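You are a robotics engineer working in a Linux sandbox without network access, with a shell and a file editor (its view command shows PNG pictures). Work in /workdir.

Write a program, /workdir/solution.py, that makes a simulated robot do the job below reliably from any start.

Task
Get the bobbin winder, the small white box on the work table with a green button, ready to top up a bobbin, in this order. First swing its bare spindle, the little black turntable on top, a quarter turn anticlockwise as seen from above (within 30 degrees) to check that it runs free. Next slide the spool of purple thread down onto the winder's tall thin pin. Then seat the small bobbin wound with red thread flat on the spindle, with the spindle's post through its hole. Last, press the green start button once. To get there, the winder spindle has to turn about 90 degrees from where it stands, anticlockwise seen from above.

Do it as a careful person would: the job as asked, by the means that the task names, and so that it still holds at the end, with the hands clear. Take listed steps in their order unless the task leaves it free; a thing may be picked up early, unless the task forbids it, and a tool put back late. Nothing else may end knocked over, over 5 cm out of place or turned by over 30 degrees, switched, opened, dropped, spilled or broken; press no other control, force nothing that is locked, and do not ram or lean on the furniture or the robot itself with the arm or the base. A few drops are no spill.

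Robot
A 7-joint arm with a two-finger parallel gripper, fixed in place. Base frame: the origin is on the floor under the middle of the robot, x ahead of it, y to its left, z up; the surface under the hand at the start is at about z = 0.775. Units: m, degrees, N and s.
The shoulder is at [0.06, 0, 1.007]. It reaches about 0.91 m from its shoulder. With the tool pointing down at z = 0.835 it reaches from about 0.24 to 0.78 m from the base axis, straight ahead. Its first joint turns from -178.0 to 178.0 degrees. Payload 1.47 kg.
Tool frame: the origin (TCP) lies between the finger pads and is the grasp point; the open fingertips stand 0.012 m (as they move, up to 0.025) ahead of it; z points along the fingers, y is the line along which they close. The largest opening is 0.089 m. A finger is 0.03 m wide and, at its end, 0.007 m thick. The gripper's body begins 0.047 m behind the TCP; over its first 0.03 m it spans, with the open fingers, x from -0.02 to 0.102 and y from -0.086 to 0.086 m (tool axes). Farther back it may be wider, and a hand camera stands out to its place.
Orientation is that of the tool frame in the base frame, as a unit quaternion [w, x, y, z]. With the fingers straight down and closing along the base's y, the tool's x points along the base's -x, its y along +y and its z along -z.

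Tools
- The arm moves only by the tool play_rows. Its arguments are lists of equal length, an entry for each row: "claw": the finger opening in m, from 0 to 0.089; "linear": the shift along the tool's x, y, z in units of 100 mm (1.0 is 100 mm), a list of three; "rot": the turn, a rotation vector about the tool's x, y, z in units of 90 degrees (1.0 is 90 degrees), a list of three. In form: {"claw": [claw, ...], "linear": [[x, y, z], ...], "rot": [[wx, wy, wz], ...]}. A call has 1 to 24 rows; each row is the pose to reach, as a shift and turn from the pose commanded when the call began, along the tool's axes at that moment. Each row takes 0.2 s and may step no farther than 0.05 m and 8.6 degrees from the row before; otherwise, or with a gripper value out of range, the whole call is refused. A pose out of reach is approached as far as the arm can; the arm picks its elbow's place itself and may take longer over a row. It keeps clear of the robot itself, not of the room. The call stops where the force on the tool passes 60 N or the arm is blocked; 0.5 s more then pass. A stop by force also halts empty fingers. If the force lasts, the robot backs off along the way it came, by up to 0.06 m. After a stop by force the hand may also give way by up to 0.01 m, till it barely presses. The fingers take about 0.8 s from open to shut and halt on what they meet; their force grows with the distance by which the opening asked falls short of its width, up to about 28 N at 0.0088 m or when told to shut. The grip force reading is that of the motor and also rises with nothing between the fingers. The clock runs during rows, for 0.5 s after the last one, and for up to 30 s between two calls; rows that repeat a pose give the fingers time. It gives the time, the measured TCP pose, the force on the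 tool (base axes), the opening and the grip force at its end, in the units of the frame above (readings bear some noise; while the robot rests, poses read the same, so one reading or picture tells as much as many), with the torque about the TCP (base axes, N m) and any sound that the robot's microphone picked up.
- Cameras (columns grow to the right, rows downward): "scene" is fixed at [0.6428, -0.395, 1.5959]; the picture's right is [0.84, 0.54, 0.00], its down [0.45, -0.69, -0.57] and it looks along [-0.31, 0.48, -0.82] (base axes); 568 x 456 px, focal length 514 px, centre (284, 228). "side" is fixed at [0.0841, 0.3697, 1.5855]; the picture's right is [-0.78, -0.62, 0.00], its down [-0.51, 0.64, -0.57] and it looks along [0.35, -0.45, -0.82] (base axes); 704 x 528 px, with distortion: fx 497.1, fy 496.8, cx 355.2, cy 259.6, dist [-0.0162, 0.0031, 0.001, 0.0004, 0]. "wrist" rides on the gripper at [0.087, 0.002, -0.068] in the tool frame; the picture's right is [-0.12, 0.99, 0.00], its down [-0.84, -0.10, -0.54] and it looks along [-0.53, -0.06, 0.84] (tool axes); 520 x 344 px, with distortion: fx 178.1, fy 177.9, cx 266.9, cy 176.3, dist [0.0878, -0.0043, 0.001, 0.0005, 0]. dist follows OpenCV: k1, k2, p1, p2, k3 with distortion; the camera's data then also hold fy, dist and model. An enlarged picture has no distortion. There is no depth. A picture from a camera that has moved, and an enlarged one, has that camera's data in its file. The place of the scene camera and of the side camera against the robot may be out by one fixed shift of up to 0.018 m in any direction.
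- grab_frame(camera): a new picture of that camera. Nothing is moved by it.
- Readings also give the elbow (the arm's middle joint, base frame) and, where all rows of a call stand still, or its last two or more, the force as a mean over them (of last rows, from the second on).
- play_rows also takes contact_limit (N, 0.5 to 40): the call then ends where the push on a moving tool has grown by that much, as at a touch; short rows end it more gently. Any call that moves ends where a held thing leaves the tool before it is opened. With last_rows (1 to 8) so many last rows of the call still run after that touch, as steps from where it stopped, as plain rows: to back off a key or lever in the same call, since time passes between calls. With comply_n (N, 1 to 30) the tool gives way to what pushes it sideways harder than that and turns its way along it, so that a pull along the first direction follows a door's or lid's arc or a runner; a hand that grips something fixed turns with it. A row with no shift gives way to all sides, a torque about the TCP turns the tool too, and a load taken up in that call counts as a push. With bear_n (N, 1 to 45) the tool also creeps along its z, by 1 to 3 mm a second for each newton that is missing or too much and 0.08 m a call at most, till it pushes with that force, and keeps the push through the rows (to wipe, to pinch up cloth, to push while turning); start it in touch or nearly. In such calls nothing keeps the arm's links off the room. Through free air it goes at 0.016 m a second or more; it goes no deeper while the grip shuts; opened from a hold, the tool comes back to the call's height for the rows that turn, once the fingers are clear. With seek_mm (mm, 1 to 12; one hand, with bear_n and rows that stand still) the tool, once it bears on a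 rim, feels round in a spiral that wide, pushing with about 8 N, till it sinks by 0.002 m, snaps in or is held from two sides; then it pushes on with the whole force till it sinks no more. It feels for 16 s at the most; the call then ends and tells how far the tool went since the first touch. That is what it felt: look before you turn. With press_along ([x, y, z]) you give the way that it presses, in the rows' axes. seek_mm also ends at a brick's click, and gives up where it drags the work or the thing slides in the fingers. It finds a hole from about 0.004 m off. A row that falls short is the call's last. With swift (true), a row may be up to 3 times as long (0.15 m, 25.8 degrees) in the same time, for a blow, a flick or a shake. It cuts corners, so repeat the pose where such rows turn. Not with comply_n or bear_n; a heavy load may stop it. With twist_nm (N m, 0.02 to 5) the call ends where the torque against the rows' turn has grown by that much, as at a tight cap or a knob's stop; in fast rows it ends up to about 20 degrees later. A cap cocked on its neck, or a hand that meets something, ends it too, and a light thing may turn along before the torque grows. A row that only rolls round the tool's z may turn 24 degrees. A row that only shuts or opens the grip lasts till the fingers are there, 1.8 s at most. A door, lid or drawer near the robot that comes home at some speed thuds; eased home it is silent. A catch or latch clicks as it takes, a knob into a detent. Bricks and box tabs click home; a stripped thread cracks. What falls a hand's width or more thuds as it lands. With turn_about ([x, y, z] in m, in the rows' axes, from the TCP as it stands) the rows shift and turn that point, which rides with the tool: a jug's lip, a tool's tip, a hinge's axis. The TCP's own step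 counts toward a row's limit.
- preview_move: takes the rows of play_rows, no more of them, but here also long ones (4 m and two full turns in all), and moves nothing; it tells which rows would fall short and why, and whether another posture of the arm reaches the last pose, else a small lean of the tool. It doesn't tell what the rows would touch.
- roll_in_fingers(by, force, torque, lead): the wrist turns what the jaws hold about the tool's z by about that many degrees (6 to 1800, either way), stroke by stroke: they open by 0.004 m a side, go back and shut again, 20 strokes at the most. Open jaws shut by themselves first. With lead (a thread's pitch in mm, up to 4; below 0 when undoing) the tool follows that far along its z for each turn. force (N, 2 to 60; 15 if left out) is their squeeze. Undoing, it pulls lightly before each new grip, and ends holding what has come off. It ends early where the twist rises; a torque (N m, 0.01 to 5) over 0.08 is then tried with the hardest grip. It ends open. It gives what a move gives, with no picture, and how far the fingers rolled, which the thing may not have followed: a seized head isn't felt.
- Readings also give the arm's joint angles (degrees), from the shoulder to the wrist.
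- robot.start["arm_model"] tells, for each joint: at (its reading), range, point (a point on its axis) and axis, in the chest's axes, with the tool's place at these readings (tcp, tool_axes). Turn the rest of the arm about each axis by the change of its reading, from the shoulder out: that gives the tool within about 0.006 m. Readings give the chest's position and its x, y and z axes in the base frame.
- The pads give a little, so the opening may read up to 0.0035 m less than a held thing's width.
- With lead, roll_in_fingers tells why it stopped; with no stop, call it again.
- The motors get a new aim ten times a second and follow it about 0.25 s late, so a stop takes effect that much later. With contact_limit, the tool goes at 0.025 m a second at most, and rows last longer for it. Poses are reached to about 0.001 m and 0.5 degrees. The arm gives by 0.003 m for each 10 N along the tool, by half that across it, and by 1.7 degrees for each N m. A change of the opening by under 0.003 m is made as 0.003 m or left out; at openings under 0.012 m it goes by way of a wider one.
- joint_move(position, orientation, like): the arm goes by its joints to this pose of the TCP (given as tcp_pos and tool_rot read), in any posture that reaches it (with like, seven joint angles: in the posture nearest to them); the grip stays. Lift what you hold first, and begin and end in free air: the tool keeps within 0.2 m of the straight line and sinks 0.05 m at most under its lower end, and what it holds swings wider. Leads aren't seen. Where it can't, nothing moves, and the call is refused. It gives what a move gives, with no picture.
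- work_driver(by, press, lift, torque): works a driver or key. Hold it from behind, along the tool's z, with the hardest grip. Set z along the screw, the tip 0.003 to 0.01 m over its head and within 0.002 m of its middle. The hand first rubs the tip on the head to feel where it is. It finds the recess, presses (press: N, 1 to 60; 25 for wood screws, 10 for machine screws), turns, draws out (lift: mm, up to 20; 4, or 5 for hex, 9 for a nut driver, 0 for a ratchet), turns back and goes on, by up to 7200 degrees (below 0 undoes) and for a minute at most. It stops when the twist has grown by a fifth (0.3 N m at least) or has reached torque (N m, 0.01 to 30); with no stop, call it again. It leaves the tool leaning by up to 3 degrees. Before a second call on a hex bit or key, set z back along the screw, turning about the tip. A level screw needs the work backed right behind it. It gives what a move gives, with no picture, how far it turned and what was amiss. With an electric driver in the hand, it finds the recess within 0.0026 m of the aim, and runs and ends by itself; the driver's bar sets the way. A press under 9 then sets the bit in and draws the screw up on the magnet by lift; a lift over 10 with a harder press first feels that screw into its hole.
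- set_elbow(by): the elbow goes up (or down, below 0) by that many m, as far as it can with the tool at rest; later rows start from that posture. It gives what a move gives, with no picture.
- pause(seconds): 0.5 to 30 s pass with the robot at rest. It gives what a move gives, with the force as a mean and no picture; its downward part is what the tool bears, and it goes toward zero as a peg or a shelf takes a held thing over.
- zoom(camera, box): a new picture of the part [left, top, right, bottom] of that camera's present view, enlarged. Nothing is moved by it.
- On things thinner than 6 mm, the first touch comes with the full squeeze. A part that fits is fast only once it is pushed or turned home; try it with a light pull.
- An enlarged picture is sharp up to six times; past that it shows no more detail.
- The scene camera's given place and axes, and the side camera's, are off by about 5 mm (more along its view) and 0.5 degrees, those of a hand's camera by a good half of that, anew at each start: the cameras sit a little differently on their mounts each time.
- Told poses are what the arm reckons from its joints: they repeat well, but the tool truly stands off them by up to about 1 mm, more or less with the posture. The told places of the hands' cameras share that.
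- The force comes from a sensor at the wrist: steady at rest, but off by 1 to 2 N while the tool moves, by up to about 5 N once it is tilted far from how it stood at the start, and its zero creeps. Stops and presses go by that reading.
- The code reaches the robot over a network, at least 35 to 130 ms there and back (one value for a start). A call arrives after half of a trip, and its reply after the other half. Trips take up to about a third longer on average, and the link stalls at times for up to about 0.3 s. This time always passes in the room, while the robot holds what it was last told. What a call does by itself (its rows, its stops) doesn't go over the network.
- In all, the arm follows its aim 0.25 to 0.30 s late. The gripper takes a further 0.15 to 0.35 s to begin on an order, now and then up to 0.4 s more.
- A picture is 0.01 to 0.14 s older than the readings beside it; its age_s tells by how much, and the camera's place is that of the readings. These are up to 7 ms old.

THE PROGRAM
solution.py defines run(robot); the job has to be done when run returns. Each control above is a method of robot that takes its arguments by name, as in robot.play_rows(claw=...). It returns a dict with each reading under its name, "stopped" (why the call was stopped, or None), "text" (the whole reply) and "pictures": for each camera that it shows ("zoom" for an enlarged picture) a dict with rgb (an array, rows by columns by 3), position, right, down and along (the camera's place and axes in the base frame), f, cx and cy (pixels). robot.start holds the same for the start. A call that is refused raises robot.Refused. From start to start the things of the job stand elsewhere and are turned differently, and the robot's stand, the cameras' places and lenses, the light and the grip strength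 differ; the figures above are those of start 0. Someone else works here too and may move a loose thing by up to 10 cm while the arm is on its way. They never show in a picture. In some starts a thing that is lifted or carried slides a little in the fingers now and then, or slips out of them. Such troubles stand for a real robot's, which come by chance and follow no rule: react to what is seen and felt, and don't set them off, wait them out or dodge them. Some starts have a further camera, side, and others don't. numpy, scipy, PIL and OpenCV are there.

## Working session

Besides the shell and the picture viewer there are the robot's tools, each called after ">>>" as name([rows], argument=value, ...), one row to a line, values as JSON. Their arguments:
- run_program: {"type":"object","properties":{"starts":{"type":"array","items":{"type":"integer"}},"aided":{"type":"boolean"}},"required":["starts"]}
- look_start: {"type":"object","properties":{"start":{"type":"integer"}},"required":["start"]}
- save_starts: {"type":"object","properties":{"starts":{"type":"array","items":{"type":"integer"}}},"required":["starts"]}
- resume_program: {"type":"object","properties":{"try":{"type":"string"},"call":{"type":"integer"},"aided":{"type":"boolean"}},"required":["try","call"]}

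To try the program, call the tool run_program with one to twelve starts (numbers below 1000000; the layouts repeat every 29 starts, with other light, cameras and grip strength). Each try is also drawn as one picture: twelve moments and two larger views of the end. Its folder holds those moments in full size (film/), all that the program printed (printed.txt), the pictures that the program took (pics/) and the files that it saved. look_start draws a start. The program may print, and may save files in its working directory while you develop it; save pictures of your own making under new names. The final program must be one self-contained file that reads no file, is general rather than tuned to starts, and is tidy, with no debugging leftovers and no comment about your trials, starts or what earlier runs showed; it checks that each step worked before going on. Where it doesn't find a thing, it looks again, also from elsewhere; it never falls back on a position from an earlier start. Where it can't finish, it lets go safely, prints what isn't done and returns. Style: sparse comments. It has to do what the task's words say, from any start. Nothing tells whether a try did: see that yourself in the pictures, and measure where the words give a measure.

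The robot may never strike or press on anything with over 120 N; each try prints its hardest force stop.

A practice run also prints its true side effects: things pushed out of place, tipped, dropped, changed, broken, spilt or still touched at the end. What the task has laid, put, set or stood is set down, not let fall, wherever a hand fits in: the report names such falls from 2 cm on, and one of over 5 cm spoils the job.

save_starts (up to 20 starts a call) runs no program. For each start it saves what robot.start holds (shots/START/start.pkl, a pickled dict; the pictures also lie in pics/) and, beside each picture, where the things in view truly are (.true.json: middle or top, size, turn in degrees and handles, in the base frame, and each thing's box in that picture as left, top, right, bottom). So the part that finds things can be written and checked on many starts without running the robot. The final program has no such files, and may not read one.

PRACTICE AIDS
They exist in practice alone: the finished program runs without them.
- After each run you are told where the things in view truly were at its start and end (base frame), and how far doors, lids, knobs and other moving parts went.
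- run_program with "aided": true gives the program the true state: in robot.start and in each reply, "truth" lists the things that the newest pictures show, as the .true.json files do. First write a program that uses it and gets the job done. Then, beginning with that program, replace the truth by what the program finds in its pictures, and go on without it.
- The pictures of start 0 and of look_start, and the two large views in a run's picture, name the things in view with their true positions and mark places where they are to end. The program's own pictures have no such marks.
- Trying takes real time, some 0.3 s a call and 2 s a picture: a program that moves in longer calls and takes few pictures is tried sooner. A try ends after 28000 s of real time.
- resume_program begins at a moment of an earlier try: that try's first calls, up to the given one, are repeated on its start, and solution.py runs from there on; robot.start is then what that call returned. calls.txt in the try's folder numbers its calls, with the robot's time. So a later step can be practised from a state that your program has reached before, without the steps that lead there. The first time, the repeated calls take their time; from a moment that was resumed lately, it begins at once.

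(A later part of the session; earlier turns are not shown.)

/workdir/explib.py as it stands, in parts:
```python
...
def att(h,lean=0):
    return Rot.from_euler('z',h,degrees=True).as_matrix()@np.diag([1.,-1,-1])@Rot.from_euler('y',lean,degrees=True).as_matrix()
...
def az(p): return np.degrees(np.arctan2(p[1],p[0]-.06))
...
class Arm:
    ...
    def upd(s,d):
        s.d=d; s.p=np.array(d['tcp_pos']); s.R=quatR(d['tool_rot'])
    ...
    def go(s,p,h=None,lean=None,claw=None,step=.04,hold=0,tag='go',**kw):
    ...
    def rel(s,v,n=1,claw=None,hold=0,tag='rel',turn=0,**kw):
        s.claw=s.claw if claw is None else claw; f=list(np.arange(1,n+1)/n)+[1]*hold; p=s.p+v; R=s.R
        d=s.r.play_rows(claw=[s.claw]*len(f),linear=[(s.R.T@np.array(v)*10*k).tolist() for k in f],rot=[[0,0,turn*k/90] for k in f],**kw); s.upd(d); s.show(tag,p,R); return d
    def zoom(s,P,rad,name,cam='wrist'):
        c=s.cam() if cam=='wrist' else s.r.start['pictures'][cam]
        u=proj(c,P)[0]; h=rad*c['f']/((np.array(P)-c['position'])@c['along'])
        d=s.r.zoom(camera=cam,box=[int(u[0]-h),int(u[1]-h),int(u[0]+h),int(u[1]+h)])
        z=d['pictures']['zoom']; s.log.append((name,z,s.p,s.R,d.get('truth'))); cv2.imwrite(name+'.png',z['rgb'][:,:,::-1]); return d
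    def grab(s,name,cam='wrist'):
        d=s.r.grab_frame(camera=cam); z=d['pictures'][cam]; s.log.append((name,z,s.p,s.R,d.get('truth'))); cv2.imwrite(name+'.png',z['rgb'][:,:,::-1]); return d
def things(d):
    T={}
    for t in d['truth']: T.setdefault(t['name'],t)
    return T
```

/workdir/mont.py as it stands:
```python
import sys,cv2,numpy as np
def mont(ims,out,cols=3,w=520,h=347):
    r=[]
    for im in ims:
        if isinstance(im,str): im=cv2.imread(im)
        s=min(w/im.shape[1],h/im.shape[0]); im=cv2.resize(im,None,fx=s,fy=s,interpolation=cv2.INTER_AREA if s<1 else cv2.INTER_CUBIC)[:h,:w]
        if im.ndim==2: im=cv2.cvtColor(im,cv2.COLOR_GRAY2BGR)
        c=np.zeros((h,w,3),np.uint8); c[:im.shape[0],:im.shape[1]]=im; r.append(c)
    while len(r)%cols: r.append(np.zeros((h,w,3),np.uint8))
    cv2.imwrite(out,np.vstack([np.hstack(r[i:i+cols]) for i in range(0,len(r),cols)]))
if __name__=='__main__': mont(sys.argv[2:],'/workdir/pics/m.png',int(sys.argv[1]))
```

>>> resume_program(try="003_start0", call=120, aided=true)

```text
start 0: the program ran to its end; ended at 195 s after 47 calls; force stops 0; side effects: none; picture: runs/004_start0/film.png
truly, at the start (base frame, m): winder spindle middle [0.643, -0.044, 0.795], turned to -0.0 degrees (shut 0.0, open 360.0); thread spool middle [0.323, 0.036, 0.775], turned 49.0 degrees; winder spool pin top [0.645, -0.139, 0.793], turned -179.0 degrees; wound bobbin middle [0.346, 0.232, 0.754], turned -96.0 degrees; winder bobbin seat top [0.643, -0.044, 0.795], turned -179.0 degrees; winder start button middle [0.617, -0.09, 0.796], slid to -0.0 (shut 0.0, open 0.003); lid middle [0.364, -0.312, 0.864], turned 135.0 degrees; bead jar middle [0.364, -0.312, 0.822], turned 135.0 degrees; bobbin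 winder plug middle [0.538, -0.301, 0.813], turned 91.0 degrees; cream hoop middle [0.439, -0.446, 0.784], turned -54.0 degrees; bobbin winder cord middle [0.662, -0.266, 0.79]
truly, at the end (base frame, m): winder spindle middle [0.641, -0.043, 0.795], turned to 81.8 degrees (shut 0.0, open 360.0); thread spool middle [0.341, -0.17, 0.764], turned 20.0 degrees; winder spool pin top [0.645, -0.138, 0.793], turned -178.0 degrees; wound bobbin middle [0.642, -0.043, 0.801], turned -96.0 degrees; winder bobbin seat top [0.641, -0.043, 0.795], turned -178.0 degrees; winder start button middle [0.616, -0.089, 0.796], slid to -0.0 (shut 0.0, open 0.003); bobbin winder middle [0.643, -0.088, 0.793], turned -178.0 degrees; thread spool middle [0.546, 0.019, 0.775], turned 40.0 degrees; bobbin winder cord middle [0.662, -0.265, 0.79]; bobbin winder plug middle [0.538, -0.301, 0.813], turned 91.0 degrees; press ram middle [0.628, 0.151, 0.87], slid to -0.0 (shut 0.0, open 0.024); snap press lever middle [0.608, 0.167, 0.977], turned to -0.0 degrees (shut 0.0, open 50.0); bead dish middle [0.687, -0.381, 0.793], turned -126.0 degrees; lid middle [0.364, -0.312, 0.864], turned 135.0 degrees; bead jar middle [0.364, -0.312, 0.822], turned 135.0 degrees; thread spool middle [0.661, 0.266, 0.775], turned 5.0 degrees
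truly, parts that move: winder spindle turns from 0 (shut) to 360 (open) degrees: -0 at the start, -0 to 89.5 on the way, 81.8 at the end; winder start button slides from 0 (shut) to 3 (open) mm: -0 at the start, -0 to 1.9 on the way, -0 at the end; snap press lever turns from 0 (shut) to 50 (open) degrees: -0 at the start, -0 to -0 on the way, -0 at the end; press ram slides from 0 (shut) to 24 (open) mm: -0 at the start, -0 to -0 on the way, -0 at the end; sewing machine presser foot slides from 0 (shut) to 18 (open) mm: 0.3 at the start, 0.3 to 0.3 on the way, 0.3 at the end
]}
go t 179.2 [ 0.6408 -0.044   0.845 ] err [-0.7 -0.5 -5. ] [-0.6 -0.2  0.1] F [-0.2, -0.5, -0.9] [0.07, -0.02, 0.0] 0.0347 0.1 [-23  31  22  98 -14  55 -86]  
    [('winder spindle', [0.641, -0.043, 0.795], 81.8, None), ('wound bobbin', [0.642, -0.043, 0.801], None, 0)]
go t 180.9 [ 0.6418 -0.0444  0.8418] err [ 0.3 -0.9  1.8] [ 0.4  0.3 -0. ] F [0.2, -0.8, -0.4] [0.04, 0.01, -0.01] 0.0347 0.1 [ -3  33  10  96 -41  62 -60]  
    [('winder spindle', [0.641, -0.043, 0.795], 81.8, None), ('wound bobbin', [0.642, -0.043, 0.801], None, 0)]
go t 182.9 [ 0.6418 -0.0434  0.8949] err [ 0.3  0.1 -0.1] [ 0.   0.2 -0.2] F [0.0, -0.8, -0.2] [0.12, -0.02, 0.0] 0.0347 0.0 [-22  27  21  95 -11  60 -87]  
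go t 184.5 [ 0.6156 -0.0899  0.8957] err [-0.4  0.1 -0.3] [ 0.1 -0.1  0.3] F [0.1, 0.1, -0.4] [-0.01, 0.02, 0.0] 0.0 22.7 [ -31   23   25  101  -11   58 -122]  
go t 185.5 [ 0.6164 -0.0893  0.8318] err [0.4 0.7 0.8] [ 0.1 -0.1  0.3] F [-0.3, -0.3, 0.1] [0.05, -0.05, 0.0] 0.0 21.8 [ -30   29   23  104  -14   50 -120]  
rel t 189.4 [ 0.6162 -0.0898  0.8211] err [-0.2 -0.5  9.3] [-0.1  0.1  0. ] F [-1.5, -0.4, 2.9] [0.07, -0.03, 0.0] 0.0 22.5 [ -30   30   23  104  -15   49 -120] stopped in row 17: the force on the tool changed by as much as was asked; the commanded pose now lies on the row's line, as far along as the tool got {'heard': 'click', 'stopped in row 17': "the force on the tool changed by as much as was asked; the commanded pose now lies on the row's line, as far along as the tool got"}
time: 189.4
tcp_pos: [0.6162, -0.0898, 0.8211]
tool_rot: [0.0, 0.498, 0.867, 0.0]
wrist_force: [-1.5, -0.4, 2.9]
moment: [0.07, -0.03, 0.0]
grip_width: 0.0
grasp_force: 22.5
joint angles: [-29.5, 29.8, 22.9, 104.5, -14.9, 48.7, -119.6]
elbow: [0.233, -0.0739, 1.2369]
joints allow a turn about the tool's z of: [340.0, -80.0]
chest position: [-0.0002, 0.0001, 1.0071]
chest axes: [[1.0, 0.0, 0.0001], [0.0, 1.0, 0.0], [-0.0001, 0.0, 1.0]]
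heard: click
stopped in row 17: the force on the tool changed by as much as was asked; the commanded pose now lies on the row's line, as far along as the tool got
rel t 190.9 [ 0.6159 -0.0897  0.8795] err [-0.3  0.1 -1.6] [-0.1 -0.1 -0. ] F [-0.1, -0.2, -0.5] [0.02, -0.01, 0.0] 0.0 22.6 [ -30   25   25  102  -12   56 -122]  
    [('winder spindle', [0.641, -0.043, 0.795], 81.8, None), ('wound bobbin', [0.642, -0.043, 0.801], None, 0)]
None
    [('winder spindle', [0.641, -0.043, 0.795], 81.8, None), ('wound bobbin', [0.642, -0.043, 0.801], None, 0)]
```

```bash
cd /workdir/runs/004_start0; cat > /workdir/short.sh <<'E'
sed -E 's/\[ *-?[0-9]+( +-?[0-9]+){6}\]//; s/ +/ /g; s/mean force/mf/; s/ err \[[^]]*\] \[[^]]*\]//; s/: the force on.*//' "$1"
E
sh /workdir/short.sh printed.txt | head -38 | cut -c1-160; python3 /workdir/mont.py 4 in.png in2.png bo8.png bo9.png
```

```text
up t 137.4 [ 0.6408 -0.0429 0.8357] F [-0.2, -0.5, -0.2] [0.06, -0.03, 0.0] 0.0203 22.0 
peck t 139.0 [ 0.6418 -0.043 0.8329] F [0.9, -0.2, -0.7] [0.0, -0.07, 0.0] 0.0203 21.9 stopped in row 4
up t 140.8 [ 0.6403 -0.0436 0.8355] F [0.0, 0.2, -0.6] [-0.03, 0.0, -0.01] 0.0203 22.1 
peck t 142.2 [ 0.6403 -0.043 0.8324] F [0.6, 0.5, -1.0] [0.0, -0.01, 0.0] 0.0203 22.2 stopped in row 4
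up t 143.3 [ 0.6412 -0.0433 0.8349] F [-0.3, -0.3, -3.8] [0.02, -0.02, 0.0] 0.0203 22.2 
peck t 144.7 [ 0.6414 -0.0435 0.8343] F [0.0, 0.7, -0.4] [-0.04, 0.06, 0.0] 0.0203 22.0 stopped in row 4
up t 146.5 [ 0.6414 -0.0437 0.8367] F [0.0, 0.1, -0.2] [-0.02, 0.01, 0.0] 0.0203 22.0 
peck t 147.8 [ 0.6415 -0.0439 0.8347] F [0.0, 0.4, 0.2] [-0.04, 0.01, 0.0] 0.0203 21.2 stopped in row 3
up t 148.8 [ 0.6421 -0.0446 0.8358] F [0.1, 0.2, -0.3] [-0.04, 0.02, 0.0] 0.0203 22.1 
peck t 149.9 [ 0.6427 -0.0439 0.835 ] F [0.1, 0.1, 0.2] [-0.02, 0.02, 0.0] 0.0203 22.1 stopped in row 3
up t 151.0 [ 0.6401 -0.0427 0.8353] F [0.1, 0.1, -0.5] [-0.02, 0.02, 0.0] 0.0203 21.2 
peck t 152.6 [ 0.6413 -0.0422 0.8325] F [1.1, 0.3, -1.2] [0.01, -0.08, 0.0] 0.0203 21.8 stopped in row 4
up t 153.6 [ 0.6412 -0.0432 0.8347] F [-0.6, 0.9, -3.4] [0.02, 0.02, 0.0] 0.0203 21.7 
peck t 155.0 [ 0.6417 -0.0424 0.8327] F [1.2, 1.8, 0.0] [0.05, -0.04, 0.0] 0.0203 22.0 
 [('winder spindle', [0.641, -0.043, 0.795], 83.7, None), ('wound bobbin', [0.642, -0.043, 0.811], None, 0)]
press t 156.4 [ 0.6416 -0.0425 0.8327] F [0.7, 1.9, 2.6] [0.05, -0.03, 0.0] 0.0203 22.4 {'mf': [0.67, 1.95, 2.72]}
press t 157.6 [ 0.6417 -0.0426 0.8324] F [0.1, 1.8, 3.8] [0.04, 0.0, 0.01] 0.0203 21.3 {'mf': [-0.03, 1.85, 3.94]}
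press t 158.8 [ 0.6416 -0.0425 0.8315] F [-0.1, 2.0, 4.8] [0.02, 0.04, 0.0] 0.0203 21.2 {'mf': [-0.08, 1.88, 4.94]}
press t 160.0 [ 0.6417 -0.0425 0.8311] F [-0.8, 1.9, 6.0] [0.05, 0.06, 0.0] 0.0203 22.0 {'mf': [-0.58, 1.95, 5.84]}
press t 161.3 [ 0.6422 -0.0427 0.8303] F [-1.1, 1.9, 6.6] [0.05, 0.02, 0.0] 0.0203 22.2 {'mf': [-1.01, 1.89, 6.55]}
press t 162.5 [ 0.642 -0.0426 0.8294] F [-1.3, 2.2, 6.5] [0.04, 0.03, 0.0] 0.0203 21.8 {'mf': [-1.27, 2.17, 6.54]}
press t 163.7 [ 0.6416 -0.0424 0.8284] F [-1.3, 2.0, 6.7] [0.05, 0.01, 0.0] 0.0203 21.5 {'mf': [-1.18, 2.09, 6.59]}
press t 164.9 [ 0.642 -0.0422 0.8275] F [-1.1, 1.9, 6.4] [0.05, 0.03, 0.0] 0.0203 22.1 {'mf': [-1.21, 1.94, 6.32]}
press t 166.2 [ 0.6418 -0.0424 0.8263] F [-1.1, 1.8, 6.5] [0.07, 0.03, 0.0] 0.0203 22.1 {'mf': [-1.2, 1.82, 6.39]}
press t 167.4 [ 0.6418 -0.0425 0.8258] F [-1.4, 1.9, 6.4] [0.06, -0.01, 0.0] 0.0203 21.9 {'mf': [-1.27, 1.91, 6.53]}
press t 168.6 [ 0.6418 -0.0424 0.8244] F [-1.4, 1.9, 6.5] [0.06, -0.02, 0.0] 0.0203 21.5 {'mf': [-1.53, 1.96, 6.5]}
press t 169.9 [ 0.6419 -0.0424 0.8235] F [-1.7, 1.7, 6.5] [0.08, -0.06, 0.01] 0.0203 22.1 {'mf': [-1.76, 1.96, 6.4]}
press t 171.1 [ 0.6419 -0.0424 0.8229] F [-1.8, 1.8, 6.5] [0.06, -0.07, 0.0] 0.0203 22.3 {'mf': [-1.61, 1.89, 6.45]}
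press t 172.3 [ 0.6419 -0.0424 0.8227] F [-2.2, 2.1, 7.4] [0.01, -0.03, -0.01] 0.0203 22.0 {'mf': [-2.12, 1.92, 7.3]}
press t 173.5 [ 0.642 -0.0424 0.8227] F [-3.3, 2.0, 9.3] [0.03, -0.02, 0.0] 0.0203 22.1 {'mf': [-3.28, 1.99, 9.25]}
press t 174.8 [ 0.642 -0.0424 0.8226] F [-4.2, 2.1, 10.9] [0.0, 0.02, 0.0] 0.0203 21.6 {'mf': [-4.23, 2.05, 10.92]}
 [('winder spindle', [0.641, -0.043, 0.795], 81.9, None), ('wound bobbin', [0.642, -0.043, 0.801], None, 0)]
rel t 176.1 [ 0.642 -0.0424 0.8226] F [-1.3, 2.1, 5.9] [0.0, -0.05, 0.0] 0.0203 21.9 {'mf': [-1.3, 1.93, 5.85]}
open t 178.4 [ 0.642 -0.0424 0.8227] F [-0.2, 0.1, -0.2] [-0.03, -0.03, 0.0] 0.0347 0.0 {'mf': [-0.08, 0.34, -0.12]}
go t 179.2 [ 0.6408 -0.044 0.845 ] F [-0.2, -0.5, -0.9] [0.07, -0.02, 0.0] 0.0347 0.1 
 [('winder spindle', [0.641, -0.043, 0.795], 81.8, None), ('wound bobbin', [0.642, -0.043, 0.801], None, 0)]
go t 180.9 [ 0.6418 -0.0444 0.8418] F [0.2, -0.8, -0.4] [0.04, 0.01, -0.01] 0.0347 0.1 
 [('winder spindle', [0.641, -0.043, 0.795], 81.8, None), ('wound bobbin', [0.642, -0.043, 0.801], None, 0)]
```

View /workdir/pics/m.png

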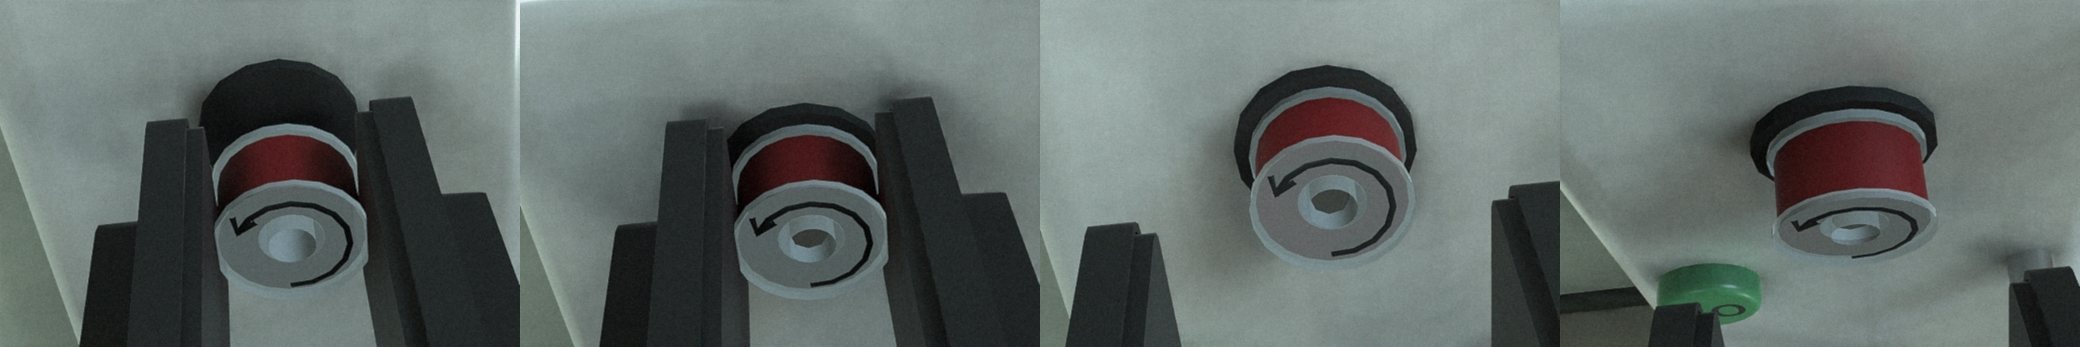

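```bash
cd /workdir; cat > v0.py <<'E'
import numpy as np, cv2, pickle
from scipy.spatial.transform import Rotation as Rot
from scipy.optimize import least_squares
np.set_printoptions(suppress=True,linewidth=200,precision=2)
def unit(v): return v/np.linalg.norm(v,axis=-1,keepdims=True)
class View:
    def __init__(s,c,p,R):
        s.rgb=c['rgb']; s.f=c['f']; s.c=np.array([c['cx'],c['cy']])-.5; s.tool=R; s.tcp=p
        s.pos0=np.array(c['position']); s.R0=np.stack([c['right'],c['down'],c['along']],1); s.cal(np.zeros(6))
        s.img=cv2.GaussianBlur(s.rgb.astype(np.float32),(0,0),1.)
    def cal(s,m):
        s.pos=s.pos0+s.tool@m[:3]; s.R=Rot.from_rotvec(s.tool@m[3:]).as_matrix()@s.R0
    def proj(s,P):
        q=(P-s.pos)@s.R; return s.f*q[...,:2]/q[...,2:]+s.c
def score(kind,c):
    r,g,b=np.moveaxis(np.log(c+10),-1,0)
    return {'red':r-g,'purple':(r+b)/2-g,'green':g-r,'dark':-(r+g+b)/3}[kind]
def hit(cyls,c,P):
    d=P-c; a=(d[:,:2]**2).sum(1)+1e-15; b=d[:,:2]@c[:2]; ts=[]
    for r,h0,h1 in cyls:
        disc=b*b-a*(c[:2]@c[:2]-r*r); sq=np.sqrt(np.abs(disc))
        e=(np.array([[h0],[h1]])-c[2])/d[:,2]
        t0=np.maximum((-b-sq)/a,e.min(0)); t1=np.minimum((-b+sq)/a,e.max(0))
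        ts.append(np.where((disc>0)&(t0<t1),t0,np.inf))
    return np.where(np.isfinite(np.min(ts,0)),np.argmin(ts,0),-1)
def contour(cyls,c):
    L=[];T=[]
    for i,(r,h0,h1) in enumerate(cyls):
        for a in np.linspace(0,2*np.pi,96,endpoint=False):
            for h in (0,1): L.append((i,a,h)); T.append((-np.sin(a),np.cos(a),0))
        d=np.hypot(*c[:2])
        if d>r:
            for sg in (-1,1):
                a=np.arctan2(c[1],c[0])+sg*np.arccos(r/d)
                for h in np.arange(.001,h1-h0,.001): L.append((i,a,h/(h1-h0))); T.append((0,0,1))
    L=np.array(L); P=pts(cyls,L); N=unit(np.cross(T,P-c))
    a=hit(cyls,c,P+N*1e-4); b=hit(cyls,c,P-N*1e-4); k=((a==0)!=(b==0))&((a==L[:,0])|(b==L[:,0]))
    N[a==0]*=-1
    return L[k],N[k]
def pts(cyls,L):
    C=np.array(cyls)[L[:,0].astype(int)]
    return np.stack([C[:,0]*np.cos(L[:,1]),C[:,0]*np.sin(L[:,1]),C[:,1]+L[:,2]*(C[:,2]-C[:,1])],1)
def edges(v,P,N,kind,rng):
    u=v.proj(P); n=v.proj(P+N*1e-4)-u; sc=np.linalg.norm(n,axis=1)/1e-4; n=unit(n)
    m=int(rng*sc.mean())+2; t=np.arange(-m-2,m+3)
    g=(u[:,None]+n[:,None]*t[:,None]).astype(np.float32)
    c=cv2.remap(v.img,g[...,0],g[...,1],cv2.INTER_LINEAR,borderMode=cv2.BORDER_REPLICATE)
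    s=score(kind,c); drop=s[:,:-4]-s[:,4:]; gr=np.linalg.norm(c[:,3:-1]-c[:,1:-3],axis=2)
    e=gr*(drop>.12); j=np.clip((e*np.minimum(drop,.3)).argmax(1),1,2*m-1); i=np.arange(len(u))
    a,b,d=gr[i,j-1],gr[i,j],gr[i,j+1]; ok=(e[i,j]>4)&(b>=a)&(b>=d)
    off=j-m+np.clip((d-a)/(2*np.maximum(2*b-a-d,1e-6)),-.5,.5)
    return u+n*off[:,None],n/sc[:,None],ok
def fit(views,model,x,kind,prior=None,rngs=(.005,.003,.0015,.0007,.0005),only0=False):
    x=np.array(x,float)
    for rng in rngs:
        obs=[]
        for k,v in enumerate(views):
            cy,o,F=model(x,k); L,N=contour(cy,(v.pos-o)@F)
            if only0: kk=L[:,0]==0; L,N=L[kk],N[kk]
            u,n,ok=edges(v,pts(cy,L)@F.T+o,N@F.T,kind,rng); obs.append((L[ok],u[ok],n[ok],ok.mean()))
        def res(x,split=False):
            r=[]
            for k,(v,(L,u,n,_)) in enumerate(zip(views,obs)):
                cy,o,F=model(x,k); r.append(((v.proj(pts(cy,L)@F.T+o)-u)*n).sum(1)*1000)
            return r if split else np.concatenate(r+([prior(x)] if prior else []))
        x=least_squares(res,x,loss='soft_l1',f_scale=rng*400,x_scale='jac').x
    return x,res(x,True),obs
def draw(v,u):
    im=v.rgb[:,:,::-1].copy()
    for p in u: cv2.circle(im,tuple(np.round(p*8).astype(int)),6,(0,255,255),-1,shift=3)
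    return im
def load(run): return {n:View(c,p,R) for n,c,p,R,*_ in pickle.load(open(f'/workdir/runs/{run}/log.pkl','rb'))}
E
cat > t0.py <<'E'
from v0 import *
V=load('003_start0'); I=np.eye(3)
vs=[V[f'sp{i}'] for i in range(9)]
def model(x,k):
    vs[k].cal(x[3:9]/1000)
    return [(x[9]/1000,-x[10]/1000,0),(.0026,0,.011)],x[:3]/1000,I
x,r,obs=fit(vs,model,[643,-44,795,0,0,0,0,0,0,12,2],'dark',lambda x:np.r_[x[3:6]/3,x[6:9]/5]*.3,only0=True)
print(x,[round(float(np.std(a)),2) for a in r],[round(o[3],2) for o in obs])
cal=x[3:9]/1000
for v in V.values(): v.cal(cal)
for i,v in enumerate(vs):
    y,r,o=fit([v],lambda y,k:([(x[9]/1000,-x[10]/1000,0),(.0026,0,.011)],y/1000,I),x[:3],'dark',only0=True)
    print(i,y-x[:3],np.std(r[0]))
vs=[V[f'so{i}'] for i in range(3)]
def sm(x,k): return [(x[3]/1000,-x[4]/1000,x[4]/1000),(x[5]/1000,x[4]/1000,.027),(x[5]/1000,-.027,-x[4]/1000)],x[:3]/1000,I
x,r,obs=fit(vs,sm,[323,36,775,14,24,15],'purple'); print(x,[round(float(np.std(a)),2) for a in r],[round(o[3],2) for o in obs])
ims=[draw(v,o[1]) for v,o in zip(vs,obs)]
for n in ['so0','so1','so2','so3','so4']:
    v=V[n]; y,r,o=fit([v],lambda y,k:(sm(x,0)[0],y[:3]/1000,Rot.from_rotvec(v.tool[:,1]*y[3],degrees=True).as_matrix()),np.r_[x[:3]+(v.tcp-V['so3'].tcp)*1000*(n=='so4'),0],'purple'); print(n,y,(y[:3]-v.tcp*1000)@v.tool,np.std(r[0]),o[0][3])
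vs=[V[f'bo{i}'] for i in range(3)]
def bm(x,k): return [(x[3]/1000,-x[4]/1000,x[4]/1000),(x[5]/1000,x[4]/1000,.00585),(x[5]/1000,-.00585,-x[4]/1000)],x[:3]/1000,I
x,r,obs=fit(vs,bm,[346,232,754,9.5,4.8,10.2],'red'); print(x,[round(float(np.std(a)),2) for a in r],[round(o[3],2) for o in obs])
ims+=[draw(v,o[1]) for v,o in zip(vs,obs)]
for n in ['bo0','bo1','bo2','bo3','bo4','bo5','bo6','bo7']:
    v=V[n]; y,r,o=fit([v],lambda y,k:(bm(x,0)[0],y[:3]/1000,Rot.from_rotvec(v.tool[:,1]*y[3],degrees=True).as_matrix()),np.r_[x[:3]+(v.tcp-V['bo3'].tcp)*1000*(n>'bo3'),0],'red'); print(n,y,(y[:3]-v.tcp*1000)@v.tool,np.std(r[0]),o[0][3])
from mont import mont; mont(ims,'pics/m.png',3)
E
python3 t0.py
```

```text
[643.04 -43.75 795.33   3.04  -2.7    2.36  -1.25 -10.41   4.22  11.86   2.32] [0.12, 0.17, 0.12, 0.15, 0.16, 0.13, 0.26, 0.23, 0.12] [np.float64(1.0), np.float64(1.0), np.float64(1.0), np.float64(1.0), np.float64(0.99), np.float64(1.0), np.float64(0.99), np.float64(0.97), np.float64(1.0)]
0 [-0.08 -0.13  0.38] 0.08683200845153238
1 [-0.13 -0.07  0.41] 0.06283053570794188
2 [-0.1  -0.05 -0.36] 0.06137146360745454
3 [ 0.14 -0.09 -0.31] 0.061609234642664525
4 [-0.1  -0.19 -0.06] 0.06081498222655048
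5 [-0.08 -0.14 -0.1 ] 0.06257530164957717
6 [ 0.44  0.07 -0.26] 0.08858849071159279
7 [-1.53  1.53  1.75] 0.2335518354229011
8 [-0.03 -0.14 -0.47] 0.06988017167161005
[323.6   34.8  773.83  14.23  23.28  15.1 ] [0.13, 0.14, 0.14] [np.float64(0.33), np.float64(0.44), np.float64(0.5)]
so0 [323.76  33.34 770.33   0.25] [ -0.36   2.21 125.37] 0.11071866420323571 0.29605263157894735
so1 [323.74  33.55 771.35   0.45] [-2.84  0.44 68.55] 0.09678846191369607 0.43125
so2 [323.45  35.87 775.16  -0.51] [ 0.47  0.26 20.04] 0.15734370824624308 0.48484848484848486
so3 [323.4   34.54 773.49   0.41] [-1.26  0.03 21.61] 0.1639979527096999 0.3902439024390244
so4 [322.79  36.43 880.59  -0.82] [ 0.26  0.11 19.81] 0.1668667486272234 0.4817073170731707
[346.81 230.79 752.1    9.52   4.74  10.4 ] [0.05, 0.08, 0.06] [np.float64(0.92), np.float64(0.98), np.float64(0.87)]
bo0 [346.8  230.02 750.38  -0.03] [ -1.18   0.2  102.82] 0.03418788131990181 0.9375
bo1 [346.85 230.8  752.27  -0.04] [-0.66  1.58 46.03] 0.034505000147035274 0.9431818181818182
bo2 [346.78 230.96 752.2    0.03] [-1.58  0.98 23.3 ] 0.03476651548418591 0.8586956521739131
bo3 [345.93 230.89 752.08  -0.01] [-1.74  0.13 23.42] 0.07866294616830309 0.7391304347826086
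bo4 [345.73 230.38 851.38  -0.15] [-1.92  0.12 23.02] 0.07568638327351018 0.8152173913043478
bo5 [644.2  -46.16 819.26  -0.24] [-1.96  0.2  23.74] 0.09033292062126762 0.7282608695652174
bo6 [642.9  -45.6  809.78   0.03] [-1.93 -0.07 23.61] 0.08372810635743434 0.7802197802197802
bo7 [640.33 -43.24 804.37  -1.16] [-0.34 -0.01 21.63] 0.1052406127297952 0.7415730337078652
```

```bash
cd /workdir; sed -i "s/for i in range(9)\]/for i in (0,1,2,3,4,5,6,8)]/; s/mont(ims,/mont(ims[1:3]+[ims[5],V['sp7'].rgb[:,:,::-1].copy()],/; s/'pics\/m.png',3/'pics\/m.png',4/" t0.py; python3 t0.py | sed 's/np.float64//g' | cut -c1-150
```

```text
[643.04 -43.75 795.5    1.7   -2.58   1.26  -0.48   0.05   4.58  11.87   1.98] [0.11, 0.17, 0.12, 0.15, 0.16, 0.13, 0.26, 0.11] [(0.99), (1.0), (1.0),
0 [-0.12 -0.18  0.47] 0.06260391792161452
1 [-0.12 -0.12  0.46] 0.059047033184922736
2 [-0.05 -0.05 -0.3 ] 0.05754778000981293
3 [ 0.14 -0.04 -0.26] 0.059685616092606655
4 [-0.13 -0.16 -0.  ] 0.05667698790061912
5 [-0.02 -0.2  -0.4 ] 0.06581494395670542
6 [0.17 0.34 0.05] 0.08467842061795766
7 [-0.09 -0.08  0.02] 0.06705642021570632
[323.61  36.71 776.19  13.89  22.84  14.35] [0.09, 0.1, 0.14] [(0.34), (0.44), (0.46)]
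so0 [323.67  36.21 774.82   0.2 ] [  2.47   2.13 120.86] 0.07290308011588648 0.3037974683544304
so1 [323.63  36.71 776.15   0.03] [ 0.32  0.34 63.75] 0.09453579833008545 0.4049079754601227
so2 [323.5   37.51 777.18  -0.53] [ 2.11  0.3  18.01] 0.10742475319950638 0.437125748502994
so3 [323.4   36.78 776.24   0.01] [ 0.98  0.   18.86] 0.19592812171393145 0.39520958083832336
so4 [322.73  38.68 883.43  -1.15] [ 2.51  0.07 16.97] 0.13949149110819348 0.5449101796407185
[346.79 232.33 754.3    9.35   4.66  10.13] [0.06, 0.13, 0.08] [(0.91), (0.97), (0.78)]
bo0 [346.76 232.48 754.5   -0.11] [ 1.28  0.16 98.7 ] 0.032487323158280845 0.9135802469135802
bo1 [346.84 232.32 754.56   0.05] [ 0.86  1.56 43.73] 0.03185958415702893 0.9230769230769231
bo2 [346.77 232.43 754.29   0.01] [-0.1   0.98 21.21] 0.02895481783833051 0.8494623655913979
bo3 [345.91 233.22 755.22  -0.61] [ 0.59  0.13 20.28] 0.12272459784176436 0.7934782608695652
bo4 [345.76 231.76 853.34  -0.11] [-0.54  0.15 21.06] 0.031586227163590705 0.7888888888888889
bo5 [644.22 -44.51 821.56  -0.39] [-0.31  0.22 21.44] 0.1123442184101332 0.8021978021978022
bo6 [642.93 -43.74 812.33  -0.25] [-0.07 -0.04 21.07] 0.07995471060503537 0.7912087912087912
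bo7 [640.41 -43.74 804.05   0.13] [-0.84  0.06 21.95] 0.0327424996941006 0.7282608695652174
```

View /workdir/pics/m.png

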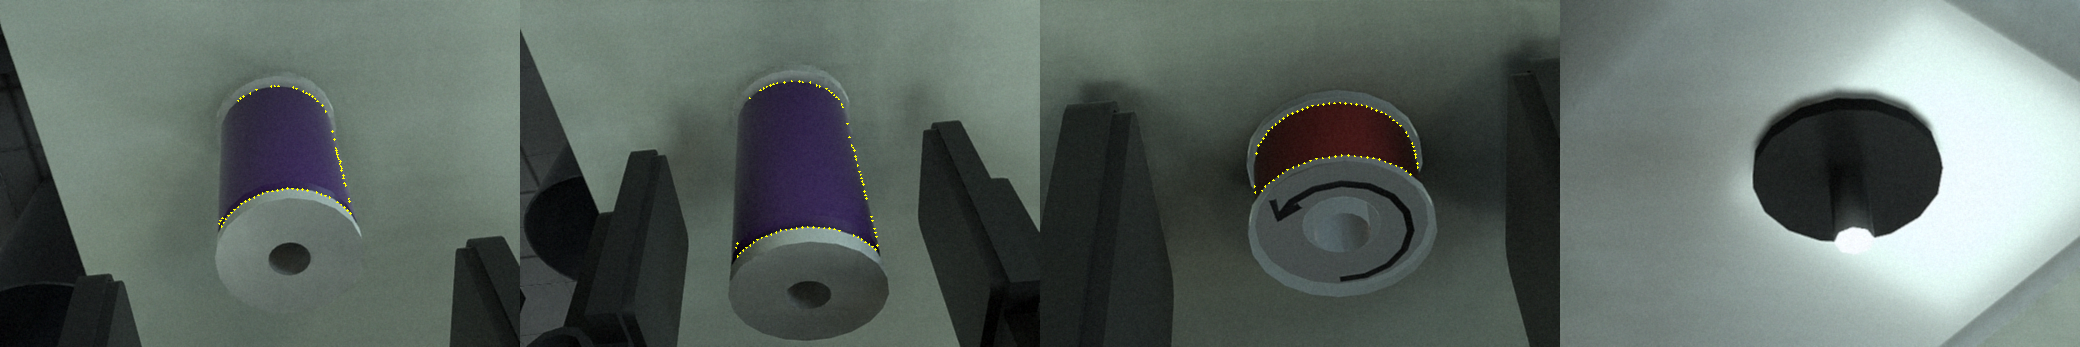

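```bash
cd /workdir; cat explib.py > solution.py; cat >> solution.py <<'E'
def run(robot):
    a=Arm(robot); a.claw=.012
    a.rel([0,0,.02],n=2,hold=1)
    p0=a.p; R0=a.R; cum=np.zeros(3); rng=np.random.default_rng(0)
    def play(rows,tag):
        nonlocal cum
        d=robot.play_rows(claw=[a.claw]*len(rows),linear=[(np.array(r)/100).tolist() for r in rows],rot=[[0,0,0]]*len(rows)); a.upd(d)
        cum=cum+rows[-1]; print(tag,cum.round(2),'diff',((a.p-p0)@R0*1000-cum).round(2),d['tool_rot'])
    for out in (3,5):
        for i in range(6):
            e=np.r_[rng.uniform(-.6,.6,2),0]; play([e+[out,out,-out],e],f'out{out}')
    for i in range(6):
        e=np.r_[rng.uniform(-.6,.6,2),0]; play([e+[3,3,-3],e+[3,3,-3],e,e],'hold')
    for i in range(4): play([[0,0,1],[0,0,2],[0,0,3]],'down')
    for i in range(8): play([[.2,0,0]],'x')
    play([[0,0,0]]*5,'still')
    print(robot.preview_move(claw=[.012]*3,linear=[[0,0,-1],[0,3,-1],[0,4,-1]],rot=[[0,0,0]]*3))
    print(robot.preview_move(claw=[.012]*2,linear=[[0,0,-1],[0,-1,-1]],rot=[[0,0,0]]*2))
    print(robot.preview_move(claw=[.012]*2,linear=[[0,0,-1],[0,0,-1]],rot=[[0,0,0],[0,0,-1.5]]))
E
```

```text
(no output)
```

>>> resume_program(try="003_start0", call=120)

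```text
start 0: the program ran to its end; ended at 174 s after 36 calls; force stops 0; side effects: bobbin full is still touched; picture: runs/005_start0/film.png
truly, at the start (base frame, m): winder spindle middle [0.643, -0.044, 0.795], turned to -0.0 degrees (shut 0.0, open 360.0); thread spool middle [0.323, 0.036, 0.775], turned 49.0 degrees; winder spool pin top [0.645, -0.139, 0.793], turned -179.0 degrees; wound bobbin middle [0.346, 0.232, 0.754], turned -96.0 degrees; winder bobbin seat top [0.643, -0.044, 0.795], turned -179.0 degrees; winder start button middle [0.617, -0.09, 0.796], slid to -0.0 (shut 0.0, open 0.003); lid middle [0.364, -0.312, 0.864], turned 135.0 degrees; bead jar middle [0.364, -0.312, 0.822], turned 135.0 degrees; bobbin winder plug middle [0.538, -0.301, 0.813], turned 91.0 degrees; cream hoop middle [0.439, -0.446, 0.784], turned -54.0 degrees; bobbin winder cord middle [0.662, -0.266, 0.79]
truly, at the end (base frame, m): winder spindle middle [0.642, -0.044, 0.795], turned to 89.4 degrees (shut 0.0, open 360.0); thread spool middle [0.341, -0.17, 0.764], turned 20.0 degrees; winder spool pin top [0.645, -0.139, 0.793], turned -178.0 degrees; wound bobbin middle [0.643, -0.041, 0.829], turned -96.0 degrees; winder bobbin seat top [0.642, -0.044, 0.795], turned -178.0 degrees; winder start button middle [0.616, -0.089, 0.796], slid to -0.0 (shut 0.0, open 0.003); bobbin winder middle [0.643, -0.089, 0.793], turned -178.0 degrees; thread spool middle [0.546, 0.019, 0.775], turned 40.0 degrees; press ram middle [0.628, 0.151, 0.87], slid to -0.0 (shut 0.0, open 0.024); bobbin winder cord middle [0.662, -0.265, 0.79]; snap press lever middle [0.608, 0.167, 0.977], turned to -0.0 degrees (shut 0.0, open 50.0); bobbin winder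 plug middle [0.538, -0.301, 0.813], turned 91.0 degrees; thread spool middle [0.661, 0.266, 0.775], turned 5.0 degrees; thread spool middle [0.551, 0.264, 0.775], turned -150.0 degrees; thread spool middle [0.606, 0.28, 0.775], turned 173.0 degrees; thread spool middle [0.716, 0.278, 0.775], turned 161.0 degrees
truly, parts that move: winder spindle turns from 0 (shut) to 360 (open) degrees: -0 at the start, -0 to 89.4 on the way, 89.4 at the end; winder start button slides from 0 (shut) to 3 (open) mm: -0 at the start, -0 to -0 on the way, -0 at the end; press ram slides from 0 (shut) to 24 (open) mm: -0 at the start, -0 to -0 on the way, -0 at the end; snap press lever turns from 0 (shut) to 50 (open) degrees: -0 at the start, -0 to -0 on the way, -0 at the end
 ] diff [-0.79  0.56  1.  ] [0.0, 0.708, 0.707, 0.0]
out5 [ 1.45 -1.15  0.  ] diff [-0.15  0.15  0.1 ] [0.0, 0.707, 0.707, 0.0]
out5 [ 0.88 -1.6   0.  ] diff [0.12 0.2  0.6 ] [-0.001, 0.708, 0.707, 0.001]
out5 [ 1.09 -1.43  0.  ] diff [-0.49  1.13  0.4 ] [0.0, 0.708, 0.707, 0.0]
hold [ 1.23 -1.57  0.  ] diff [-0.53  0.97  0.4 ] [-0.001, 0.708, 0.707, -0.001]
hold [ 1.82 -0.99  0.  ] diff [-0.62  0.89  0.5 ] [0.0, 0.707, 0.707, 0.0]
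hold [ 2.05 -0.81  0.  ] diff [-0.55  0.91  0.4 ] [0.0, 0.707, 0.707, 0.0]
hold [ 2.27 -0.94  0.  ] diff [-0.17  0.54  0.6 ] [-0.001, 0.707, 0.707, -0.001]
hold [ 1.83 -0.68  0.  ] diff [-0.13  0.18  0.5 ] [0.0, 0.707, 0.707, 0.0]
hold [ 1.86 -0.9   0.  ] diff [-0.66  0.6   0.1 ] [0.0, 0.707, 0.707, 0.0]
down [ 1.86 -0.9   3.  ] diff [-0.46  0.7   0.8 ] [-0.001, 0.707, 0.707, -0.001]
down [ 1.86 -0.9   6.  ] diff [-0.26  1.    0.4 ] [0.0, 0.707, 0.707, 0.0]
down [ 1.86 -0.9   9.  ] diff [-0.16  1.1   0.8 ] [-0.001, 0.707, 0.707, -0.001]
down [ 1.86 -0.9  12.  ] diff [-0.46  1.    1.2 ] [-0.001, 0.707, 0.707, -0.001]
x [ 2.06 -0.9  12.  ] diff [-0.56  1.    0.9 ] [0.0, 0.707, 0.707, 0.0]
x [ 2.26 -0.9  12.  ] diff [-0.76  1.1   0.9 ] [0.0, 0.707, 0.707, 0.0]
x [ 2.46 -0.9  12.  ] diff [-0.16  0.4   1.  ] [0.0, 0.707, 0.707, 0.0]
x [ 2.66 -0.9  12.  ] diff [-0.46  0.4   0.9 ] [0.0, 0.707, 0.707, 0.0]
x [ 2.86 -0.9  12.  ] diff [-0.66  0.4   0.9 ] [0.0, 0.707, 0.707, 0.0]
x [ 3.06 -0.9  12.  ] diff [-0.86  0.4   1.  ] [0.0, 0.707, 0.707, 0.0]
x [ 3.26 -0.9  12.  ] diff [-1.06  0.4   0.9 ] [0.0, 0.707, 0.707, 0.0]
x [ 3.46 -0.9  12.  ] diff [0.44 0.7  1.  ] [0.0, 0.707, 0.707, 0.0]
still [ 3.46 -0.9  12.  ] diff [0.34 0.7  1.1 ] [0.0, 0.707, 0.707, 0.0]
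{'stopped': None, 'text': 'would fall short: row 2, 3 (row 2: the arm is stretched; short by 0.189 m and 0.0 degrees; no clear posture reaches the last pose from here)', 'would fall short': 'row 2, 3 (row 2: the arm is stretched; short by 0.189 m and 0.0 degrees; no clear posture reaches the last pose from here)', 'pictures': {}}
{'stopped': None, 'text': 'every row is in reach', 'every row is in reach': '', 'pictures': {}}
{'stopped': None, 'text': 'would fall short: row 2 (row 2: joint 7 at its end (1 is at the shoulder); short by 0.0 m and 15.0 degrees; another posture of the arm reaches the last pose)', 'would fall short': 'row 2 (row 2: joint 7 at its end (1 is at the shoulder); short by 0.0 m and 15.0 degrees; another posture of the arm reaches the last pose)', 'pictures': {}}
```

```bash
cd /workdir; head -14 runs/005_start0/printed.txt | cut -c1-100
```

```text
rel t 137.6 [ 0.6433 -0.0442  0.8631] err [-0.7  0.1  0.3] [0. 0. 0.] F [-0.4, -0.3, -0.4] [0.04, -0
out3 [ 0.16 -0.28  0.  ] diff [0.14 0.18 0.7 ] [-0.001, 0.708, 0.707, 0.001]
out3 [-0.39 -0.86  0.  ] diff [ 0.29 -0.04 -0.1 ] [0.0, 0.708, 0.707, 0.0]
out3 [-0.01 -0.36  0.  ] diff [0.71 0.06 0.3 ] [-0.001, 0.707, 0.707, 0.001]
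out3 [ 0.12 -0.09  0.  ] diff [-0.32  0.39  0.  ] [0.0, 0.708, 0.707, 0.0]
out3 [0.17 0.44 0.  ] diff [0.23 0.06 0.  ] [-0.001, 0.708, 0.707, -0.001]
out3 [ 0.55 -0.16  0.  ] diff [-0.15  0.06  0.5 ] [-0.001, 0.708, 0.707, -0.001]
out5 [ 0.98 -0.72  0.  ] diff [0.62 0.22 0.4 ] [0.0, 0.707, 0.707, 0.0]
out5 [ 1.25 -1.11  0.  ] diff [0.85 0.71 0.2 ] [-0.001, 0.707, 0.707, 0.001]
out5 [ 1.69 -1.06  0.  ] diff [-0.79  0.56  1.  ] [0.0, 0.708, 0.707, 0.0]
out5 [ 1.45 -1.15  0.  ] diff [-0.15  0.15  0.1 ] [0.0, 0.707, 0.707, 0.0]
out5 [ 0.88 -1.6   0.  ] diff [0.12 0.2  0.6 ] [-0.001, 0.708, 0.707, 0.001]
out5 [ 1.09 -1.43  0.  ] diff [-0.49  1.13  0.4 ] [0.0, 0.708, 0.707, 0.0]
hold [ 1.23 -1.57  0.  ] diff [-0.53  0.97  0.4 ] [-0.001, 0.708, 0.707, -0.001]
```

```bash
cd /workdir; cat explib.py > solution.py; cat >> solution.py <<'E'
def run(robot):
    a=Arm(robot)
    try: main(robot,a)
    finally: pickle.dump(a.log,open('log.pkl','wb'))
def main(robot,a):
    T=things(robot.start); Z=np.array([0,0,1.])
    a.go([a.p[0],a.p[1],1.2],tag='')
    d=robot.set_elbow(by=.2); a.upd(d); print(d['joint angles'],d['time'])
    for nm in ['wound bobbin','thread spool']:
        c=np.array(T[nm]['centre']); h=az(c); u=att(h)[:,0]; w=np.cross(Z,u); r=np.clip(np.hypot(c[0]-.06,c[1]),.42,.52)
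        for i,(du,dw) in enumerate([(0,0),(.06,0),(0,.07),(-.06,0),(0,-.07)]):
            a.go(np.array([.06,0,1.2])+u*(r-.035+du)+w*dw,h,32,hold=1,tag='')
            if i==3: print(a.d['joint angles'],a.d['elbow'])
            a.grab(f'{nm[-3:]}_w{i}'); a.zoom(c,.13,f'{nm[-3:]}_z{i}')
    h=az(np.array(T['winder spindle']['centre'])); u=att(h)[:,0]; p=np.array([.06,0,0])+u*.36
    a.go(p+Z*1.2,h,0,tag=''); a.go(p+Z*.86,h,0,claw=.04,hold=2,tag='')
    a.grab('hand0','scene'); a.grab('hand1','side')
    a.go(p+Z*.86,h+60,0,claw=.089,hold=2,tag='')
    a.zoom(a.p+Z*.08,.14,'hand2','scene'); a.zoom(a.p+Z*.08,.14,'hand3','side')
    a.go(p+Z*.86,h-30,0,claw=.03,hold=2,tag='')
    a.zoom(a.p+Z*.08,.14,'hand4','scene'); a.zoom(a.p+Z*.08,.14,'hand5','side')
E
```

```text
(no output)
```

>>> run_program(starts=[11,3], aided=true)

```text
start 11: the program ran to its end; ended at 45 s after 44 calls; force stops 0; side effects: none; picture: runs/006_start11/film.png
truly, at the start (base frame, m): winder spindle middle [0.554, 0.439, 0.786], turned to -0.0 degrees (shut 0.0, open 360.0); thread spool middle [0.239, 0.576, 0.766], turned -174.0 degrees; winder spool pin top [0.62, 0.371, 0.784], turned -136.0 degrees; wound bobbin middle [0.399, 0.492, 0.745], turned 29.0 degrees; winder bobbin seat top [0.554, 0.439, 0.786], turned -136.0 degrees; winder start button middle [0.566, 0.388, 0.787], slid to -0.0 (shut 0.0, open 0.003); lid middle [0.52, 0.11, 0.855], turned -137.0 degrees; bead jar middle [0.52, 0.11, 0.813], turned -137.0 degrees; bobbin winder plug middle [0.652, 0.18, 0.804], turned 134.0 degrees; cream hoop middle [0.701, -0.01, 0.775], turned -74.0 degrees
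truly, at the end (base frame, m): winder spindle middle [0.554, 0.439, 0.786], turned to -0.0 degrees (shut 0.0, open 360.0); thread spool middle [0.239, 0.576, 0.766], turned -174.0 degrees; winder spool pin top [0.62, 0.371, 0.784], turned -136.0 degrees; wound bobbin middle [0.399, 0.492, 0.745], turned 29.0 degrees; winder bobbin seat top [0.554, 0.439, 0.786], turned -136.0 degrees; winder start button middle [0.566, 0.388, 0.787], slid to -0.0 (shut 0.0, open 0.003); lid middle [0.52, 0.11, 0.855], turned -137.0 degrees; thread spool middle [0.441, 0.42, 0.766], turned 83.0 degrees; bead jar middle [0.52, 0.11, 0.813], turned -137.0 degrees; bobbin winder middle [0.586, 0.407, 0.784], turned -136.0 degrees; bobbin winder plug middle [0.652, 0.18, 0.804], turned 134.0 degrees; press ram middle [0.412, 0.573, 0.86], slid to -0.0 (shut 0.0, open 0.024); snap press lever middle [0.385, 0.571, 0.968], turned to -0.0 degrees (shut 0.0, open 50.0); thread spool middle [0.278, 0.603, 0.766], turned -107.0 degrees; bobbin winder cord middle [0.719, 0.29, 0.781]; thread spool middle [0.307, 0.652, 0.766], turned -145.0 degrees
truly, parts that move: winder spindle turns from 0 (shut) to 360 (open) degrees: -0 at the start, -0 to -0 on the way, -0 at the end; winder start button slides from 0 (shut) to 3 (open) mm: -0 at the start, -0 to -0 on the way, -0 at the end; snap press lever turns from 0 (shut) to 50 (open) degrees: -0 at the start, -0 to -0 on the way, -0 at the end; press ram slides from 0 (shut) to 24 (open) mm: -0 at the start, -0 to -0 on the way, -0 at the end
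[-26.2, -9.6, 21.3, 87.6, 3.6, 101.6, 175.4] 11.8
[35.7, -33.4, 13.4, 120.6, 12.4, 60.2, -9.4] [-0.043, -0.0591, 1.28]
[46.3, -34.1, 17.7, 120.1, 16.5, 61.4, -12.8] [-0.0361, -0.078, 1.278]

start 3: the program ran to its end; ended at 35 s after 43 calls; force stops 0; side effects: none; picture: runs/006_start3/film.png
truly, at the start (base frame, m): winder spindle middle [0.65, -0.042, 0.788], turned to -0.0 degrees (shut 0.0, open 360.0); thread spool middle [0.379, 0.225, 0.768], turned -140.0 degrees; winder spool pin top [0.655, -0.137, 0.786], turned -177.0 degrees; wound bobbin middle [0.608, 0.053, 0.747], turned 101.0 degrees; winder bobbin seat top [0.65, -0.042, 0.788], turned -177.0 degrees; winder start button middle [0.625, -0.089, 0.788], slid to -0.0 (shut 0.0, open 0.003); lid middle [0.345, -0.306, 0.857], turned -147.0 degrees; bead jar middle [0.345, -0.306, 0.814], turned -147.0 degrees; bobbin winder plug middle [0.554, -0.303, 0.806], turned 93.0 degrees; cream hoop middle [0.428, -0.464, 0.777], turned -125.0 degrees; bobbin winder cord middle [0.676, -0.263, 0.782]; thread spool middle [0.551, 0.017, 0.768], turned 42.0 degrees; bobbin winder middle [0.652, -0.087, 0.786], turned -177.0 degrees; snap press lever middle [0.608, 0.168, 0.97], turned to -0.0 degrees (shut 0.0, open 50.0)
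truly, at the end (base frame, m): winder spindle middle [0.65, -0.042, 0.788], turned to -0.0 degrees (shut 0.0, open 360.0); thread spool middle [0.379, 0.225, 0.768], turned -140.0 degrees; winder spool pin top [0.655, -0.137, 0.786], turned -177.0 degrees; wound bobbin middle [0.608, 0.053, 0.747], turned 101.0 degrees; winder bobbin seat top [0.65, -0.042, 0.788], turned -177.0 degrees; winder start button middle [0.625, -0.089, 0.788], slid to -0.0 (shut 0.0, open 0.003); thread spool middle [0.551, 0.017, 0.768], turned 42.0 degrees; bobbin winder middle [0.652, -0.087, 0.786], turned -177.0 degrees; press ram middle [0.629, 0.152, 0.862], slid to -0.0 (shut 0.0, open 0.024); lid middle [0.345, -0.306, 0.857], turned -147.0 degrees; snap press lever middle [0.608, 0.168, 0.97], turned to -0.0 degrees (shut 0.0, open 50.0); bead jar middle [0.345, -0.306, 0.814], turned -147.0 degrees; bobbin winder plug middle [0.554, -0.303, 0.806], turned 93.0 degrees; thread spool middle [0.548, 0.263, 0.768], turned -148.0 degrees; bobbin winder cord middle [0.676, -0.263, 0.782]; thread spool middle [0.602, 0.281, 0.768], turned 175.0 degrees
truly, parts that move: winder spindle turns from 0 (shut) to 360 (open) degrees: -0 at the start, -0 to -0 on the way, -0 at the end; winder start button slides from 0 (shut) to 3 (open) mm: -0 at the start, -0 to -0 on the way, -0 at the end; snap press lever turns from 0 (shut) to 50 (open) degrees: -0 at the start, -0 to -0 on the way, -0 at the end; press ram slides from 0 (shut) to 24 (open) mm: -0 at the start, -0 to -0 on the way, -0 at the end
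[-40.8, -7.6, 7.5, 86.4, 1.0, 101.2, 146.9] 2.3
[-2.1, -32.2, 5.4, 120.6, 4.5, 59.6, -3.1] [-0.052, 0.009, 1.2831]
[15.8, -52.1, 9.5, 130.3, 14.4, 69.9, -12.7] [-0.1341, -0.0463, 1.2278]
```

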